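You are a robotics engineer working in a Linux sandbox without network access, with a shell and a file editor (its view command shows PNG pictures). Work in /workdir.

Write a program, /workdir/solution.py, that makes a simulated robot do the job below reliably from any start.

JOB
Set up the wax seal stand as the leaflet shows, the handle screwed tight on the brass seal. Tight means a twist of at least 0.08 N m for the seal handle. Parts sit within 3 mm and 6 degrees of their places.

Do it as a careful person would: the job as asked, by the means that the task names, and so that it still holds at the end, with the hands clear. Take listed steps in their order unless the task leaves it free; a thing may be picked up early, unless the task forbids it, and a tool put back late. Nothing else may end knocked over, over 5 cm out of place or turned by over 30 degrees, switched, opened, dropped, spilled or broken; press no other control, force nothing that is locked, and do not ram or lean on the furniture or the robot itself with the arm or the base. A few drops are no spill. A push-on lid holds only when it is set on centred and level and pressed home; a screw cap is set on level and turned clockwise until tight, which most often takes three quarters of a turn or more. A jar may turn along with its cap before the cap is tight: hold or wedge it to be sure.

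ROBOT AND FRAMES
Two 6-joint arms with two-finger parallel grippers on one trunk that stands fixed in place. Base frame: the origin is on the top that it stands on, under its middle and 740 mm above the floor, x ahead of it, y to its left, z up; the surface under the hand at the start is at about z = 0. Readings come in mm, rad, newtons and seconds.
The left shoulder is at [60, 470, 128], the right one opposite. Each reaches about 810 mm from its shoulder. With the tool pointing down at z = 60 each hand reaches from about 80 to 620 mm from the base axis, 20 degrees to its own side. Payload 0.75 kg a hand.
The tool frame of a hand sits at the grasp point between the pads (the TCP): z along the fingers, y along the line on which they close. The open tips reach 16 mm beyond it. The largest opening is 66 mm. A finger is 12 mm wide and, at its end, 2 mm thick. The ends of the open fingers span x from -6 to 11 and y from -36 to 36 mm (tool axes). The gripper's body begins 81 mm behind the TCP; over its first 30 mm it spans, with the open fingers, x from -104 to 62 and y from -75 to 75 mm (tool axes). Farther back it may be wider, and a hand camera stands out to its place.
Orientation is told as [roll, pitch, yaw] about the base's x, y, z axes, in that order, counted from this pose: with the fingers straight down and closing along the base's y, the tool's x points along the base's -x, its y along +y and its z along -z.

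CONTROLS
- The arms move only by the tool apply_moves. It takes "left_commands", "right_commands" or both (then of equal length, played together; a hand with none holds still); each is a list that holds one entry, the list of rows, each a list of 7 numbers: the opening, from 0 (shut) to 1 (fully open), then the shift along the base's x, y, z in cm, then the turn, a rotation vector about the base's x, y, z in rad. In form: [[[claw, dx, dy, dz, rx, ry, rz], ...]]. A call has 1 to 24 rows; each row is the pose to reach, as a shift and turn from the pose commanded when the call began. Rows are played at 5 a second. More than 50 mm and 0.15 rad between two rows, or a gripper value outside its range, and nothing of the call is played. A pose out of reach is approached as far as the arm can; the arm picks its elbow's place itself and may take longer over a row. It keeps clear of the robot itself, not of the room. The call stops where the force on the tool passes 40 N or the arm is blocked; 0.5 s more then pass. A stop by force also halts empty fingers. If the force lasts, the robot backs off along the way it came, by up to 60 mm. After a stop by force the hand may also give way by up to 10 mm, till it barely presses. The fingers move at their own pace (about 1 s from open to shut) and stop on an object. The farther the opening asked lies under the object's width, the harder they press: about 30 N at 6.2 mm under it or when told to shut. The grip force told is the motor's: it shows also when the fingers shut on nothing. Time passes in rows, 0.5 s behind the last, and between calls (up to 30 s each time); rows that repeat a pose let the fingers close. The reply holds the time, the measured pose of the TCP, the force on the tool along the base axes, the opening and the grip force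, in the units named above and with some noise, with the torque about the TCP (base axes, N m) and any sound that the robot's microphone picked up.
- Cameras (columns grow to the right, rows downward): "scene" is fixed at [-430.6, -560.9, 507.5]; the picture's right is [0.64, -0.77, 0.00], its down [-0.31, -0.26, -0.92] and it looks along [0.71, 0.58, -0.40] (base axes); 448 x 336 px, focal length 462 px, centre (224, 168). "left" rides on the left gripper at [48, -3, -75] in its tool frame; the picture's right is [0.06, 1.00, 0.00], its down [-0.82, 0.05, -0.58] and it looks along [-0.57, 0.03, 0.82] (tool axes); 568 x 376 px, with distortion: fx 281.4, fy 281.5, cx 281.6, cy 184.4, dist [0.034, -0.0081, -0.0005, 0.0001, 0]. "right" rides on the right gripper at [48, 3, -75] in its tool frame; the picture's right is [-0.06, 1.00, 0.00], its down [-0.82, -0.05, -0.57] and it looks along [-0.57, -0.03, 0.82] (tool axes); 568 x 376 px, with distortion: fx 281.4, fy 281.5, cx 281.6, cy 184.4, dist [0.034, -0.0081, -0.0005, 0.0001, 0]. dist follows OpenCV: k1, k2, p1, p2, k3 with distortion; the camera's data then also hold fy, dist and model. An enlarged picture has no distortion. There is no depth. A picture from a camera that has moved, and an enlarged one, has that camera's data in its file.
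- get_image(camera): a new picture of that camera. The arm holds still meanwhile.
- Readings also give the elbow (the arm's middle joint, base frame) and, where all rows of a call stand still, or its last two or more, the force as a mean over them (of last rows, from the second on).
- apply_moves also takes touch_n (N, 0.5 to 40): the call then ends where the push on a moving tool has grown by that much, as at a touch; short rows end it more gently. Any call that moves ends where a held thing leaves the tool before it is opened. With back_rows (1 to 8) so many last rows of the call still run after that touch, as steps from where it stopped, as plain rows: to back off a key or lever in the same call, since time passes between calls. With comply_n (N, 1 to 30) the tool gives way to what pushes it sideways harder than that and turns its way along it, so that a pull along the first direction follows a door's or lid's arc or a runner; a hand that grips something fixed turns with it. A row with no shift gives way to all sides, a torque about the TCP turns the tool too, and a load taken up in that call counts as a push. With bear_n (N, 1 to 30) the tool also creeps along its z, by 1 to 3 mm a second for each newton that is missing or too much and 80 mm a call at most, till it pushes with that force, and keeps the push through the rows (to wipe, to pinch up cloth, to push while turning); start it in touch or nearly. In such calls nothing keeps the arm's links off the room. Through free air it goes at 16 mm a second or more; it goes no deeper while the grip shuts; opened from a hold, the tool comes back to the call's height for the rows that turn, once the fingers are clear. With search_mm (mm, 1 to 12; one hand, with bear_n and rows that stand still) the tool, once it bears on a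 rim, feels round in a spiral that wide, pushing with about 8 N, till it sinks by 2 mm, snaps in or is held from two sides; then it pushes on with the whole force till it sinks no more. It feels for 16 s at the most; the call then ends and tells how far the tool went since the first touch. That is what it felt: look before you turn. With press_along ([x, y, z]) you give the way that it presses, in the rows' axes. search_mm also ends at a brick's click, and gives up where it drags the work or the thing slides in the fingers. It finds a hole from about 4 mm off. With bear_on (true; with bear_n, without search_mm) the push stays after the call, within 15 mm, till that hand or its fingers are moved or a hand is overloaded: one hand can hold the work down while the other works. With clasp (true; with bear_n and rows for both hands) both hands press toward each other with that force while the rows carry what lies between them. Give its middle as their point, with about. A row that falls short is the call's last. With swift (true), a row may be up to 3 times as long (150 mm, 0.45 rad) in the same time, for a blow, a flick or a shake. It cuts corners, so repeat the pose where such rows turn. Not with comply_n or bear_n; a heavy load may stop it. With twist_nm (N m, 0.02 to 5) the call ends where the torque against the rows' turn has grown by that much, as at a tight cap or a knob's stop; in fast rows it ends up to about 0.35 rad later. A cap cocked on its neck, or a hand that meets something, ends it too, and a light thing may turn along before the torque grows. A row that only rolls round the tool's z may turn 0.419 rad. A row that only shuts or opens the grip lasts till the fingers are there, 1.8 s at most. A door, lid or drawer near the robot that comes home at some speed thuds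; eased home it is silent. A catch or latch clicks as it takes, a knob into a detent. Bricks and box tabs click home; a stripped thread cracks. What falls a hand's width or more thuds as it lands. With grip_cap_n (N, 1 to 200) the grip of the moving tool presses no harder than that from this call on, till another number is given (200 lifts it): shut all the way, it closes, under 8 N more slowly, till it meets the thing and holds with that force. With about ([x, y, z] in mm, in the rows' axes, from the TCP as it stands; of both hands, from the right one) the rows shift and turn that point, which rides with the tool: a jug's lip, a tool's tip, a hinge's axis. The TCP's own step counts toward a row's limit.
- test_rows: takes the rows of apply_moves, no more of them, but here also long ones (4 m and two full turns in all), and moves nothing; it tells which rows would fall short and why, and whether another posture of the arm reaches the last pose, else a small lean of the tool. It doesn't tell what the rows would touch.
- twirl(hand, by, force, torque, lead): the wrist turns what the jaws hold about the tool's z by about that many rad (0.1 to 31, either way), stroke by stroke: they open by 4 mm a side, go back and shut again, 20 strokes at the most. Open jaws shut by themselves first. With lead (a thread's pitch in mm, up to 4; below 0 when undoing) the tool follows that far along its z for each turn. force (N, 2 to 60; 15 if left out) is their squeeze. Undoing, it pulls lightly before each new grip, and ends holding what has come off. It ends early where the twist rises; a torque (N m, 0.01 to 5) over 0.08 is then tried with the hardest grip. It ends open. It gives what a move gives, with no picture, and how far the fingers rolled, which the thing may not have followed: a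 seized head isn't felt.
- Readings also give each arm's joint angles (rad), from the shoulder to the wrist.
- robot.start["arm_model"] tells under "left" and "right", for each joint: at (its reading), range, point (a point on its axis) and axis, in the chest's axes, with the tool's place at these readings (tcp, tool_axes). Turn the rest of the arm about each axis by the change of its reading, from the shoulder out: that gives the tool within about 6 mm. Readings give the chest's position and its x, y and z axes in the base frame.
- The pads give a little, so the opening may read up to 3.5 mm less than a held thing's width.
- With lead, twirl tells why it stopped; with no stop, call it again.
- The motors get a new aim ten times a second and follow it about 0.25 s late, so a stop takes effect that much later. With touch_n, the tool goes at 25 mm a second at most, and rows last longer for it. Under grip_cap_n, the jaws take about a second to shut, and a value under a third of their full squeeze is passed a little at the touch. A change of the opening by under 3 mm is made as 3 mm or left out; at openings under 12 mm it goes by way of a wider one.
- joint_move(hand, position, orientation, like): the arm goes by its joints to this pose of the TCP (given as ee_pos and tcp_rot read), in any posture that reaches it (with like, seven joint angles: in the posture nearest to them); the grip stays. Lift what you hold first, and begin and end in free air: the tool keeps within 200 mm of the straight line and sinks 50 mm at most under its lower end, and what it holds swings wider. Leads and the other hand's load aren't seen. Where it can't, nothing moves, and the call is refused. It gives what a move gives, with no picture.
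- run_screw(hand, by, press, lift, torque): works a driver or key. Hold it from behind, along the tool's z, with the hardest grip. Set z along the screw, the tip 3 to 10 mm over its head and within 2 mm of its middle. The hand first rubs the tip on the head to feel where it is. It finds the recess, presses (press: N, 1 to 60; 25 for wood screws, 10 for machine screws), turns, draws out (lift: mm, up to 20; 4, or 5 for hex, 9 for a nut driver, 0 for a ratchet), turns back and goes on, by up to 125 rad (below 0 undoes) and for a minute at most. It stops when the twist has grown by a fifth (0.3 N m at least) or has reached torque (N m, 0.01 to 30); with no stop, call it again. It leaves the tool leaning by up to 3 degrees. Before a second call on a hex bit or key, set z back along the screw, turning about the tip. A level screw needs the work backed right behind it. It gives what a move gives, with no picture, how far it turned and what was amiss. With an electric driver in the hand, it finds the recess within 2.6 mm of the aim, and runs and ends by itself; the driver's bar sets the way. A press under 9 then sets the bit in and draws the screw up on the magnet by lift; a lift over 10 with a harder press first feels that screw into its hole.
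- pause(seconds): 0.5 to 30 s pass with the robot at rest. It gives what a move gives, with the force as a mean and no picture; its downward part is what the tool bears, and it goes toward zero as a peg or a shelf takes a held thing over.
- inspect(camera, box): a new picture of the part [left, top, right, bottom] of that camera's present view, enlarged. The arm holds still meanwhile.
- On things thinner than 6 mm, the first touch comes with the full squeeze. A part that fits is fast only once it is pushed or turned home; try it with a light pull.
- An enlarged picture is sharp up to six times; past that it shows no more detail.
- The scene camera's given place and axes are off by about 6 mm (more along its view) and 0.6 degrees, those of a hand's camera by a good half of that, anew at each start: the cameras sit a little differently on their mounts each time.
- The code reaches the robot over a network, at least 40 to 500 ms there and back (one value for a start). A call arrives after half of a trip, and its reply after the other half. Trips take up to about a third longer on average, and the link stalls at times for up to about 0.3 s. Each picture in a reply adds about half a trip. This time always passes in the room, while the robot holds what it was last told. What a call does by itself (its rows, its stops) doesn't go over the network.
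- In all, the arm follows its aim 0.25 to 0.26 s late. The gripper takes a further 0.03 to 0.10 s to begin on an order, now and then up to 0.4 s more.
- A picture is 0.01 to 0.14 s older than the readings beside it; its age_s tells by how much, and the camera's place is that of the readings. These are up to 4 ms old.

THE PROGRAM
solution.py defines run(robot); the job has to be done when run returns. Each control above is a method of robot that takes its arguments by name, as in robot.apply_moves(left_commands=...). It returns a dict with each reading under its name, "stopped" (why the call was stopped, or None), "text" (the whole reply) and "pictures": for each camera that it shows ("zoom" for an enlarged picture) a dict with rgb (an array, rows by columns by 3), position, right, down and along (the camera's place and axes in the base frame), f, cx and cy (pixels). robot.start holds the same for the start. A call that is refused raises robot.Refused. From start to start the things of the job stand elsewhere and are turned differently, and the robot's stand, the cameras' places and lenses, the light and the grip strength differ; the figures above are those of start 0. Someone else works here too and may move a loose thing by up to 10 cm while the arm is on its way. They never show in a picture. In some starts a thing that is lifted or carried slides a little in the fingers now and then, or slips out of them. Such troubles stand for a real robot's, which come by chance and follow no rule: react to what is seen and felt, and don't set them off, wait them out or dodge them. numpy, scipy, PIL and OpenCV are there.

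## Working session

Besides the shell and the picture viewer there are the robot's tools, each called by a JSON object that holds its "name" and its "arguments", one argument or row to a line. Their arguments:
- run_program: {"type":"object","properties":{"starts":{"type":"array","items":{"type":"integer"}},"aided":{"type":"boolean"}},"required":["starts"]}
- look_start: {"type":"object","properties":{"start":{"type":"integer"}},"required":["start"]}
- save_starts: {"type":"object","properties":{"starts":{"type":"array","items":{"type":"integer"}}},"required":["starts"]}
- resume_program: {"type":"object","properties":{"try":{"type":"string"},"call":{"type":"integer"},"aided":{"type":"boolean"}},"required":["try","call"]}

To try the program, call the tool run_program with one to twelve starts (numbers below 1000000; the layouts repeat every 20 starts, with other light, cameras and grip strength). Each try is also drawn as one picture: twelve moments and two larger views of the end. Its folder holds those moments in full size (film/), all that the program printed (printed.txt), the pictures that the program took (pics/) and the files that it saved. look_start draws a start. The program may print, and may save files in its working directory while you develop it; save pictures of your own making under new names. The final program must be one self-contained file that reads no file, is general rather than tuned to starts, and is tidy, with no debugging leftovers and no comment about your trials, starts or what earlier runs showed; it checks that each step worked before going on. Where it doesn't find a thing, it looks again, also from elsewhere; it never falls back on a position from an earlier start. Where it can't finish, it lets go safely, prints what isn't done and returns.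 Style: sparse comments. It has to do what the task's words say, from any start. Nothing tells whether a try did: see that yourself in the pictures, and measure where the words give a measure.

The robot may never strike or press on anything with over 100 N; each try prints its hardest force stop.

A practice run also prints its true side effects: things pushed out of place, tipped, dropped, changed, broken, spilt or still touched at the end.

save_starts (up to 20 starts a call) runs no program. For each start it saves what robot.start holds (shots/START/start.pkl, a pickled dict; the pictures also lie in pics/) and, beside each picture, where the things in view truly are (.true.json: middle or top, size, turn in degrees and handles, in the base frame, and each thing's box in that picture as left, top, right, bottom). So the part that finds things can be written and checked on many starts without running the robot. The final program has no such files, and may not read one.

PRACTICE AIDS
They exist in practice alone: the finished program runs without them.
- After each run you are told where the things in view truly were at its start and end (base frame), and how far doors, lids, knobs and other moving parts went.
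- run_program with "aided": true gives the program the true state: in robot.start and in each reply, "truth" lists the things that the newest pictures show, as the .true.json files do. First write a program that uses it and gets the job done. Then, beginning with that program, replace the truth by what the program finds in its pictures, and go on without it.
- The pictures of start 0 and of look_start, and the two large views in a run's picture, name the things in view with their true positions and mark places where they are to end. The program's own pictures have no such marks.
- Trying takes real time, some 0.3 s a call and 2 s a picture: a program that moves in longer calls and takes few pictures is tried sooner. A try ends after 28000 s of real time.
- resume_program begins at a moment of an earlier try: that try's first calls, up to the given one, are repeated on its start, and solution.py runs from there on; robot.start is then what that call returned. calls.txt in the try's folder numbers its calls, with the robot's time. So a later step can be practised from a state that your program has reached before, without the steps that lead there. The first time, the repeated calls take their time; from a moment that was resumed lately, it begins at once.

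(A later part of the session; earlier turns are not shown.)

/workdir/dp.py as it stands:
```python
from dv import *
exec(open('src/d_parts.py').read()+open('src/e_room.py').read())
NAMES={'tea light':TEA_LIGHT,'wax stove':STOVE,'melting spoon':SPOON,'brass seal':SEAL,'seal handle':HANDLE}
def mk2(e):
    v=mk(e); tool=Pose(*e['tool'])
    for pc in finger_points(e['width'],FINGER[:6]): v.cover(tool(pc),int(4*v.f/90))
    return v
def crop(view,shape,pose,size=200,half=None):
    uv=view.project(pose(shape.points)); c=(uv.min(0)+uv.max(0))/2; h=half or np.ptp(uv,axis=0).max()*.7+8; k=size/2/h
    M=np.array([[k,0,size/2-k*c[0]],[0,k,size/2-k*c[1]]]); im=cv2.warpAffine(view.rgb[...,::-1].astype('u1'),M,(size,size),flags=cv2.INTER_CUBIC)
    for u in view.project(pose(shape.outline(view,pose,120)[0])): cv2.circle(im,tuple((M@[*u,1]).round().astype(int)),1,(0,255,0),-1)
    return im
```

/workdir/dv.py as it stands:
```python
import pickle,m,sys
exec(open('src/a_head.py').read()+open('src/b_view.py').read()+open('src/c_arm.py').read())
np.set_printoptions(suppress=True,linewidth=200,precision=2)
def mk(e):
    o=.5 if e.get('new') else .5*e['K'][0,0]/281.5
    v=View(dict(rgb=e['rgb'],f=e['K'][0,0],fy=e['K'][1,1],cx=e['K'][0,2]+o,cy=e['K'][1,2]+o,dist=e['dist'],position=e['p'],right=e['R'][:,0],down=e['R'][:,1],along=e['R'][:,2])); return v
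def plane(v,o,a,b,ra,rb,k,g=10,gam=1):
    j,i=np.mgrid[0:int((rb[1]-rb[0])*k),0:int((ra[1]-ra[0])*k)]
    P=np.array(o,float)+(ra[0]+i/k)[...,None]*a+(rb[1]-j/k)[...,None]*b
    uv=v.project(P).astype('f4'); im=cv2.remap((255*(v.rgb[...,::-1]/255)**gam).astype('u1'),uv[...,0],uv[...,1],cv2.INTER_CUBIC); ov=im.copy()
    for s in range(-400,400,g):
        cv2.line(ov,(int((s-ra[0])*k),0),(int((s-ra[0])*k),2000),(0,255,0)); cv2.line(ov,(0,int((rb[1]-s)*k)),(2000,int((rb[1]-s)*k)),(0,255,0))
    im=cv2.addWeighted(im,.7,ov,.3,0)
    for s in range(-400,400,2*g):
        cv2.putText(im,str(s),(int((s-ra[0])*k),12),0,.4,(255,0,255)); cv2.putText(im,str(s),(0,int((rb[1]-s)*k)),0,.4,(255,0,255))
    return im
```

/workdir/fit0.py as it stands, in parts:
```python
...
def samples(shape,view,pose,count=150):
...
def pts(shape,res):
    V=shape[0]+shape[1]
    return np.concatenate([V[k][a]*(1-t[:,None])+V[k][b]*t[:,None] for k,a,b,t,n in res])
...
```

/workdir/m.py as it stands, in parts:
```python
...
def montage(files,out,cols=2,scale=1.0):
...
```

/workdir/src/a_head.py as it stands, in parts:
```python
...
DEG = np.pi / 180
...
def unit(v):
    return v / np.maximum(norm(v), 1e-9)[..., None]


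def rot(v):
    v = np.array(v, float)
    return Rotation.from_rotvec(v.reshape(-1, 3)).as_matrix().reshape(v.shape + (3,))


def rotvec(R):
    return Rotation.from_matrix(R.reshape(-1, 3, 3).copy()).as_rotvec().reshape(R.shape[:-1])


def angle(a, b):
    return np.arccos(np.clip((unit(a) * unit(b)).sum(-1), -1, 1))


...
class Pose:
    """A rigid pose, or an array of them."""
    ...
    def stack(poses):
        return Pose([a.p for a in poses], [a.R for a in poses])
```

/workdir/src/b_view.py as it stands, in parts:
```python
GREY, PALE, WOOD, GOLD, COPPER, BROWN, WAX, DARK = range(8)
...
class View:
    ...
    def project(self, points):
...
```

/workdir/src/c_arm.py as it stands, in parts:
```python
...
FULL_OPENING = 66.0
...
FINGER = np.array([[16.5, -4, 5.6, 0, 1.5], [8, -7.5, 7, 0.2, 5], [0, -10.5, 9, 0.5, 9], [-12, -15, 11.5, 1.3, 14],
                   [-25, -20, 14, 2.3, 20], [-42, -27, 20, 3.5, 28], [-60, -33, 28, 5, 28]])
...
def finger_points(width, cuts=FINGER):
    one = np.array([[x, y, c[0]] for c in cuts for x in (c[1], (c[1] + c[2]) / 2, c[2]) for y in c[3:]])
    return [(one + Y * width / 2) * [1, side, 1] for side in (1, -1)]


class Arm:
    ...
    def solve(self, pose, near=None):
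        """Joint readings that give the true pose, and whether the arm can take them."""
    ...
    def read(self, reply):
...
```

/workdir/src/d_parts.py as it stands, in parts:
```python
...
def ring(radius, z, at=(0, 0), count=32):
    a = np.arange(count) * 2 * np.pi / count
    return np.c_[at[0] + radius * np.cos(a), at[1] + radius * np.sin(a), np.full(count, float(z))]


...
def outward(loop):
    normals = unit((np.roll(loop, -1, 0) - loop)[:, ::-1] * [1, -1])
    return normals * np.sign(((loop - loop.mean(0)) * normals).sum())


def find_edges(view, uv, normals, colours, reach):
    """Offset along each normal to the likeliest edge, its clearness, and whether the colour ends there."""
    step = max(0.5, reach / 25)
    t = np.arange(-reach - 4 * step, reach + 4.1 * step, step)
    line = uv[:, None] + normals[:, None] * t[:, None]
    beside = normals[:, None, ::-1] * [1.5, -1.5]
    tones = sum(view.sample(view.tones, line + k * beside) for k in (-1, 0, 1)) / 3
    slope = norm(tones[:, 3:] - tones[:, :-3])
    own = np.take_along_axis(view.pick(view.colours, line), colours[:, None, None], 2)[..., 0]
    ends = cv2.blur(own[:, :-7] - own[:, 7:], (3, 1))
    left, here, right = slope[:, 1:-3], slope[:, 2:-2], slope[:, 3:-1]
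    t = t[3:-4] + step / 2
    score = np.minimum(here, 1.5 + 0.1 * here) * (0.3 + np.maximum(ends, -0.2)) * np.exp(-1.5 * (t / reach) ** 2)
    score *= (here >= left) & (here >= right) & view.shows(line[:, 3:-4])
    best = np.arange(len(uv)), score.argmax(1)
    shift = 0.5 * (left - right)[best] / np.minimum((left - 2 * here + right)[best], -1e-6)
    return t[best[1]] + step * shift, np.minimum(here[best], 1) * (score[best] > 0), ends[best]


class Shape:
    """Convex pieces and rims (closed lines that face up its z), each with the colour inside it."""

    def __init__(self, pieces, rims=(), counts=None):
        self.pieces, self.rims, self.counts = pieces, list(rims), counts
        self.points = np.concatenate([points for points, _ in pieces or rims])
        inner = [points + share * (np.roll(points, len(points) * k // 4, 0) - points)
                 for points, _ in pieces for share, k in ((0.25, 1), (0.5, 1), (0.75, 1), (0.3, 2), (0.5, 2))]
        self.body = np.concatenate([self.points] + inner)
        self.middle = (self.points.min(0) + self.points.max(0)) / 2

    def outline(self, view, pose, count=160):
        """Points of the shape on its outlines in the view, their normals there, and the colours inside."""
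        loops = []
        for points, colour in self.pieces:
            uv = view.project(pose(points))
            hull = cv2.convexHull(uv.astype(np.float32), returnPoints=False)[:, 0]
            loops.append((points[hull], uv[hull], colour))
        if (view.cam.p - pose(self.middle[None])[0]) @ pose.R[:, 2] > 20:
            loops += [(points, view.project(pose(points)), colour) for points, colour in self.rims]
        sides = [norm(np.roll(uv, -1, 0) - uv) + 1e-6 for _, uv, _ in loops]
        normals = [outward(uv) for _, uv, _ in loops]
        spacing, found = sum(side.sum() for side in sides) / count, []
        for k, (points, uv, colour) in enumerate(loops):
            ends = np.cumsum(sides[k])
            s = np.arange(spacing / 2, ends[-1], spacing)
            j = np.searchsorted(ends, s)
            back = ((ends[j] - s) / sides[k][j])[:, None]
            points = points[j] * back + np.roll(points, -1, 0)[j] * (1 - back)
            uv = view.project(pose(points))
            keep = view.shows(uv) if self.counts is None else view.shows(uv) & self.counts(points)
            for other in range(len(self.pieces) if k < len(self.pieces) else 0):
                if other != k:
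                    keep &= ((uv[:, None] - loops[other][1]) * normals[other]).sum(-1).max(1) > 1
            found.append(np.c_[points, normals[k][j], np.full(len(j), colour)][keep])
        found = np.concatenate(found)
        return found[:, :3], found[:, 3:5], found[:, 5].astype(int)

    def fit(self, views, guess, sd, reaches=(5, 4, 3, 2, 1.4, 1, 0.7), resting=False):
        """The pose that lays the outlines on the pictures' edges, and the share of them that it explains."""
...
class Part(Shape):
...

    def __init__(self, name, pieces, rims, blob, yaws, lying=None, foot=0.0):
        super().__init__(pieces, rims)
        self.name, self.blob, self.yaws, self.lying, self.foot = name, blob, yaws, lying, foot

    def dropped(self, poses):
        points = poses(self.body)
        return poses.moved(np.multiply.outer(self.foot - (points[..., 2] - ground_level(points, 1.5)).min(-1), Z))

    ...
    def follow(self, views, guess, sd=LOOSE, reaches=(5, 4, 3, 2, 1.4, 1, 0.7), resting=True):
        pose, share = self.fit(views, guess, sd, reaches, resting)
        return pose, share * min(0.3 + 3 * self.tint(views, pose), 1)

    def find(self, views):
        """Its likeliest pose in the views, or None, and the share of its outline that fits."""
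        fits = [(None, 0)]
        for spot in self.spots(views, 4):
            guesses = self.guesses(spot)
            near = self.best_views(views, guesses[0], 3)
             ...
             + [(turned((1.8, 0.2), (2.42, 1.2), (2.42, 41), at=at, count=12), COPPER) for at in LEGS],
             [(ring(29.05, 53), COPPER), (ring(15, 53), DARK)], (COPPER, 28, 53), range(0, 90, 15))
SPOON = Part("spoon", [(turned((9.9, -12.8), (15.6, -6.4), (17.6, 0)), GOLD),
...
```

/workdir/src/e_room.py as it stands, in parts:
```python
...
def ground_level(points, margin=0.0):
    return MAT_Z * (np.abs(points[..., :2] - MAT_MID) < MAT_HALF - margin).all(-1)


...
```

View /workdir/v/a.png

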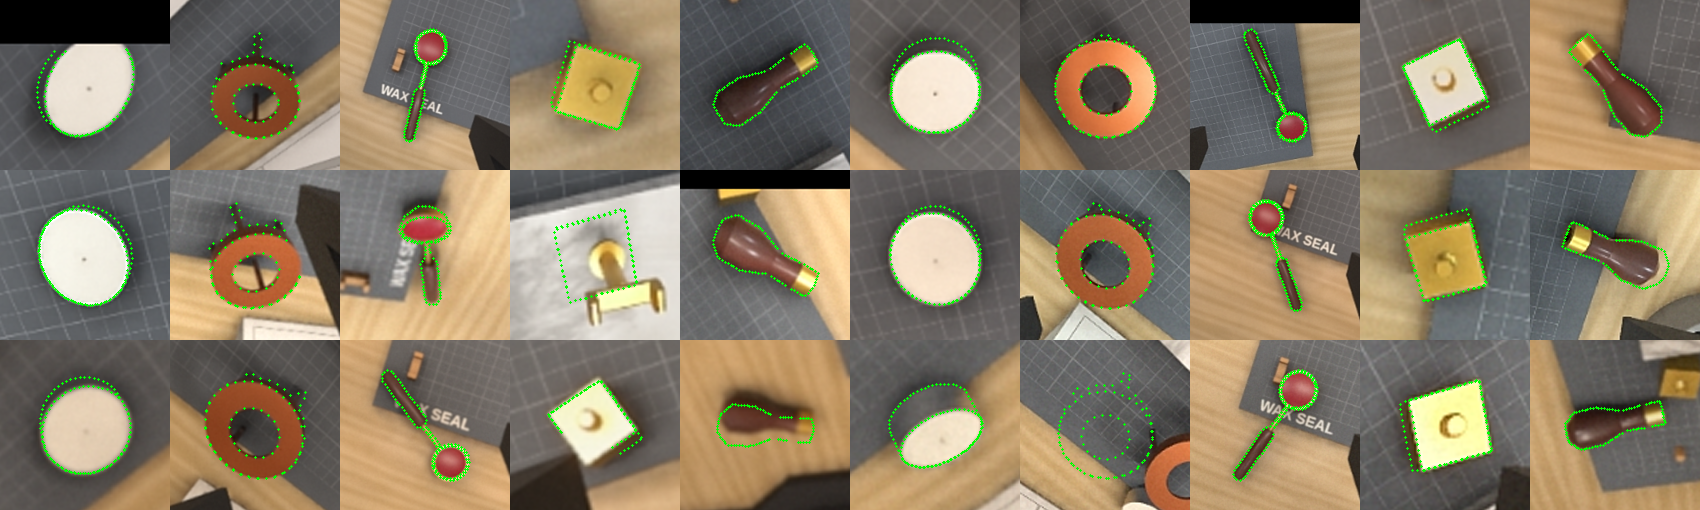

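View /workdir/v/b.png

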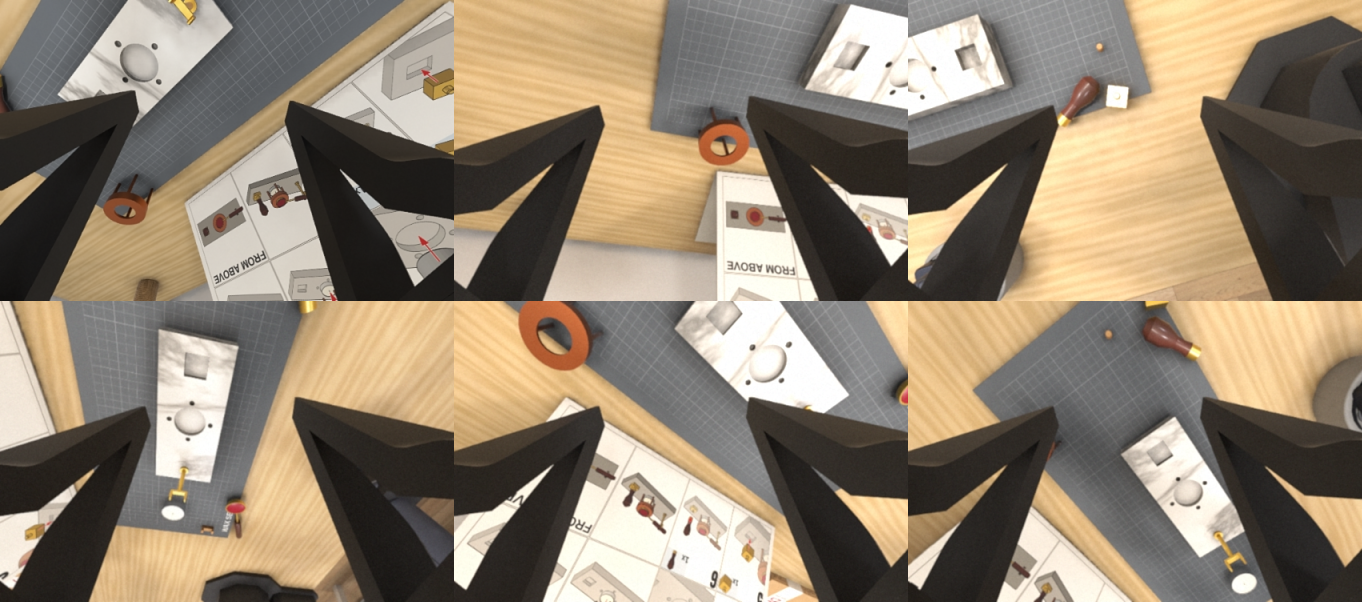

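```bash
cd /workdir && python3 - <<'E'
s=open('src/d_parts.py').read()
s=s.replace('''    def __init__(self, pieces, rims=(), counts=None):
        self.pieces, self.rims, self.counts = pieces, list(rims), counts
''','''    def __init__(self, pieces, rims=(), counts=None, window=()):
        self.pieces, self.rims, self.counts, self.window = pieces, list(rims), counts, window
''')
s=s.replace('''            for other in range(len(self.pieces) if k < len(self.pieces) else 0):
                if other != k:
                    keep &= ((uv[:, None] - loops[other][1]) * normals[other]).sum(-1).max(1) > 1
''','''            if k < len(self.pieces):
                free = [beyond(uv, loop[1]) > 1 for loop in loops[:k] + loops[k + 1:len(self.pieces)]]
                through = [beyond(uv, view.project(pose(rim))) < -1.5 for rim in self.window]
                keep &= np.all(free, 0) | (np.all(through, 0) if through else False)
''')
s=s.replace('''def find_edges(''','''def beyond(uv, loop):
    """How far the points lie outside a convex loop."""
    return ((uv[:, None] - loop) * outward(loop)).sum(-1).max(1)


def find_edges(''')
s=s.replace('''    def __init__(self, name, pieces, rims, blob, yaws, lying=None, foot=0.0):
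        super().__init__(pieces, rims)
''','''    def __init__(self, name, pieces, rims, blob, yaws, lying=None, foot=0.0, window=()):
        super().__init__(pieces, rims, window=window)
''')
s=s.replace("(COPPER, 28, 53), range(0, 90, 15))","(COPPER, 28, 53), range(0, 90, 15),\n             window=[ring(15, 53), ring(15, 48)])")
s=s.replace('''        pose, share = self.fit(views, guess, sd, reaches, resting)
        return''','''        pose, share = self.fit(views, guess, sd, reaches, resting)
        if resting and not self.lying:
            level = self.dropped(upright(pose, self.middle))
            borne = ground_level(level.p, 2) or not ground_level(level(self.points)).any()
            if borne and abs(level.p[2] - pose.p[2]) < 4 and tilt(pose) < 16 * DEG:
                flat = self.fit(views, level, [5, 5, 0.1, 0.002, 0.002, 0.2], (3, 2, 1.4, 1, 0.7))
                pose, share = flat if flat[1] > share - 0.12 else (pose, share)
        return''')
s=s.replace('''class Shape:''','''def tilt(pose):
    return angle(pose.R[..., 2], Z)


def upright(pose, about):
    R = rot(unit(np.cross(pose.R[:, 2], Z)) * tilt(pose)) @ pose.R
    return Pose(pose.p + (pose.R - R) @ about, R)


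class Shape:''')
s+='''FINGERTIPS = Shape([(points, DARK) for points in finger_points(FULL_OPENING, FINGER[:4])], counts=lambda p: p[:, 2] > -6)
'''
open('src/d_parts.py','w').write(s)
E
cat > t1.py <<'E'
from fit0 import *
# joint fit of the fingertip's shape, one camera shift per picture
def fing(a0=-4.,a1=5.6,t=1.5,b0=-7.5,b1=7.,u=5.,c0=-10.5,c1=9.,w=9.,d0=-15.,d1=11.5,v=14.):
    F=np.array([[16.5,a0,a1,0,t],[8,b0,b1,.2,u],[0,c0,c1,.5,w],[-12,d0,d1,1.3,v]]); return finger_points(66.,F),[]
from dp import *
shifts=[];ims=[]
for s in(21,23,24,30,34,37):
    out,S=pickle.load(open(f'runs/007_start{s}/col.pkl','rb'))
    for side in('left','right'):
        es=[e for e in out if e['side']==side]; last=es[-1]; r=[]
        for sel in([e for e in es if e['tag']=='finger'],[e for e in es if e['tag']=='survey']):
            vs=[mk(e) for e in sel]
            for v in vs: v.cam=Pose(*last['mount'])
            p,sh=FINGERTIPS.fit(vs,Pose(),[3,3,3,.003,.003,.005],(4,3,2,1.4,1,.7,.5)); r+=[p.p,np.degrees(rotvec(p.R)),round(sh,2)]
            if len(vs)==1 and s in(21,30,37):
                im=vs[0].rgb[...,::-1].astype('u1').copy()
                for u in vs[0].project(p(FINGERTIPS.outline(vs[0],p)[0])): cv2.circle(im,tuple(u.round().astype(int)),1,(0,255,0),-1)
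                ims.append(im[100:])
        print(s,side,*r); shifts.append(r[0])
print(np.mean(shifts,0),np.std(shifts,0)); m.montage(ims,'v/a.png',3,1)
E
python3 t1.py
```

```text
21 left [ 2.38 -0.79  0.49] [-0.05  0.    0.28] 0.54 [ 2.57 -0.59 -2.23] [ 0.08  0.01 -0.31] 0.38
21 right [ 2.81 -0.26 -1.57] [-0.01  0.01  0.06] 0.54 [ 2.64 -0.21 -2.61] [ 0.09  0.04 -0.44] 0.42
23 left [ 1.95  0.99 -0.42] [ 0.01  0.01 -0.04] 0.57 [ 2.02  0.93 -0.85] [ 0.    0.08 -0.08] 0.66
23 right [ 2.38 -0.08 -2.37] [ 0.01  0.   -0.09] 0.4 [ 1.13 -0.35 -4.48] [ 0.01  0.01 -0.08] 0.21
24 left [ 2.97 -0.21 -2.52] [-0.01 -0.    0.02] 0.28 [ 2.52  0.43 -5.27] [-0.01  0.02  0.04] 0.21
24 right [ 2.84 -0.1  -3.23] [-0.02 -0.    0.06] 0.24 [ 1.04  0.11 -3.09] [ 0.    0.01 -0.  ] 0.18
30 left [ 1.35  0.47 -2.88] [-0.01 -0.   -0.01] 0.17 [ 1.59  0.56 -1.2 ] [-0.15 -0.02  0.63] 0.4
30 right [ 2.46  0.45 -1.61] [-0.04  0.02  0.18] 0.52 [ 2.56  0.53 -4.16] [ 0.14 -0.   -0.69] 0.37
34 left [ 3.18  0.25 -2.09] [-0.  0. -0.] 0.25 [ 2.09  0.07 -3.27] [-0.01  0.02  0.01] 0.19
34 right [ 3.21  0.25 -1.81] [ 0.02  0.02 -0.09] 0.56 [ 2.63  0.52 -4.78] [ 0.02  0.01 -0.03] 0.17
37 left [ 2.85 -0.93 -3.6 ] [ 0.   -0.    0.03] 0.23 [ 1.41  0.03 -3.41] [ 0.04 -0.01 -0.06] 0.28
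37 right [ 3.03 -0.53 -0.66] [ 0.02  0.   -0.13] 0.47 [ 1.86 -0.56 -4.84] [ 0.01  0.02 -0.07] 0.26
[ 2.62 -0.04 -1.85] [0.52 0.53 1.15]
```

View /workdir/v/a.png

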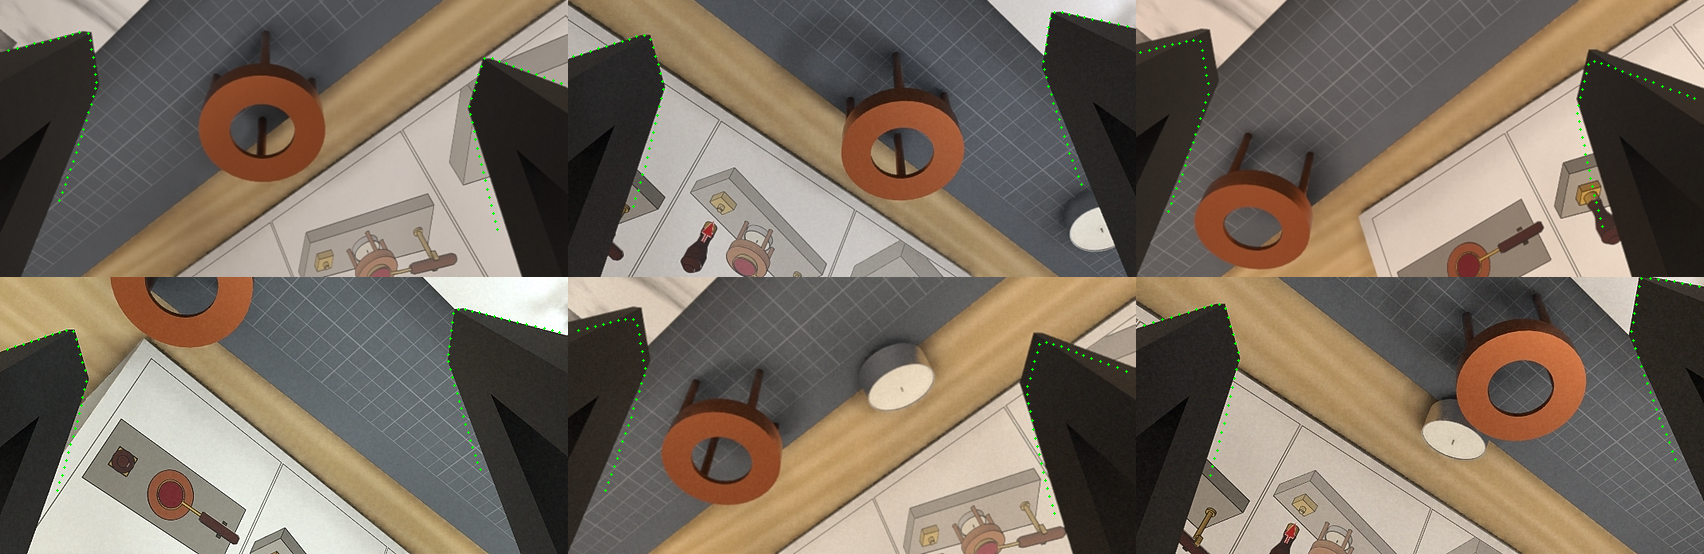

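```bash
cd /workdir && cat > t1.py <<'E'
import fit0
from fit0 import samples,pts,edges
from dp import *
def fing(x):
    zt,a0,a1,d0,d1=x; return finger_points(66.,np.array([[zt,a0,a1,0,1.5],[-12,d0,d1,0,14]])),[]
vs=[]
for s in(21,23,24,30,34,37):
    out,S=pickle.load(open(f'runs/007_start{s}/col.pkl','rb'))
    for side in('left','right'):
        es=[e for e in out if e['side']==side]; v=mk([e for e in es if e['tag']=='finger'][0]); v.cam=Pose(*es[-1]['mount']); vs.append(v)
x=np.array([16.,-2.,7.5,-7.,16.]); sh=np.zeros((len(vs),3))
for reach in(3,3,2,2,1.5,1,1,.6,.5):
    N=5+3*len(vs); H=np.zeros((N,N)); b=np.zeros(N); S0=fing(x); rs=[]
    for i,v in enumerate(vs):
        pose=Pose(sh[i]); res=samples(S0,v,pose,300); P=pts(S0,res); k=P[:,2]>-6; n=np.concatenate([r[4] for r in res])[k]; P=pose(P[k]); uv=v.project(P)
        d,w,_=find_edges(v,uv,n,np.full(len(uv),DARK),reach*5.5)
        g=np.stack([((v.project(P+.01*e)-uv)*n).sum(1)/.01 for e in np.eye(3)],1); J=np.zeros((len(P),N))
        for a in range(5): J[:,a]=(g*(pose(pts(fing(x+.01*np.eye(5)[a]),res))[k]-P)).sum(1)/.01
        J[:,5+3*i:8+3*i]=g; w=w/(1+(d/(reach*3))**2)**2; H+=(J.T*w)@J; b+=(J.T*w)@d; rs.append(np.median(np.abs(d)))
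    pw=np.r_[np.full(5,.01),np.full(3*len(vs),2.)]; st=np.linalg.solve(H+np.diag(pw),b-pw*np.r_[np.zeros(5),sh.ravel()]); x+=st[:5]; sh+=st[5:].reshape(-1,3)
print(x,np.round(rs,2)); print(sh.T)
F=Shape([(p,DARK) for p in fing(x)[0]],counts=lambda p:p[:,2]>-6); ims=[]
for i in(0,5,10):
    im=vs[i].rgb[...,::-1].astype('u1').copy(); p=Pose(sh[i])
    for u in vs[i].project(p(F.outline(vs[i],p)[0])): cv2.circle(im,tuple(u.round().astype(int)),1,(0,255,0),-1)
    ims.append(im[100:])
m.montage(ims,'v/a.png',3,1)
for s in(21,24,37):
    out,S=pickle.load(open(f'runs/007_start{s}/col.pkl','rb'))
    for side in('left','right'):
        es=[e for e in out if e['side']==side]; last=es[-1]; r=[]
        for sel in([e for e in es if e['tag']=='finger'],[e for e in es if e['tag']=='survey']):
            vs=[mk(e) for e in sel]
            for v in vs: v.cam=Pose(*last['mount'])
            p,sh=F.fit(vs,Pose(),[3,3,3,.002,.002,.004],(4,3,2,1.4,1,.7,.5)); r+=[p.p,np.degrees(rotvec(p.R)),round(sh,2)]
        print(s,side,*r)
E
python3 t1.py
```

```text
[15.96 -1.56  8.44 -6.3  13.93] [1.02 0.2  0.13 0.23 0.29 0.43 0.22 0.38 0.25 0.35 0.41 0.23]
[[-0.62 -0.09 -0.93 -0.69  0.86  0.73 -0.82 -0.44  1.33  0.47  0.21 -0.02]
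 [-0.81 -0.25  1.03  0.1   0.55  0.62  1.2   0.55 -0.58  0.32 -1.22 -0.57]
 [ 1.57 -0.74  0.48 -1.07  0.28 -0.85  0.99 -0.85  0.97 -1.21  0.07  0.38]]
21 left [-0.62 -0.71  1.58] [-0.06 -0.01  0.37] 0.77 [-0.55 -0.68  1.35] [-0.07 -0.02  0.44] 0.84
21 right [-0.09 -0.23 -0.74] [0.   0.   0.07] 0.75 [-0.05 -0.18 -0.92] [ 0.01 -0.01  0.1 ] 0.85
24 left [0.86 0.57 0.27] [ 0.02 -0.    0.03] 0.74 [0.98 0.63 0.15] [ 0.04 -0.01  0.17] 0.81
24 right [ 0.72  0.6  -0.85] [ 0.03  0.   -0.1 ] 0.67 [ 0.8   0.65 -1.2 ] [ 0.03 -0.01 -0.08] 0.66
37 left [ 0.28 -1.16  0.27] [-0.02 -0.    0.24] 0.7 [ 0.39 -1.11  0.04] [-0.03 -0.01  0.36] 0.79
37 right [-0.03 -0.58  0.37] [ 0.02  0.   -0.04] 0.73 [-0.22 -0.4  -0.55] [-0.01 -0.    0.27] 0.53
```

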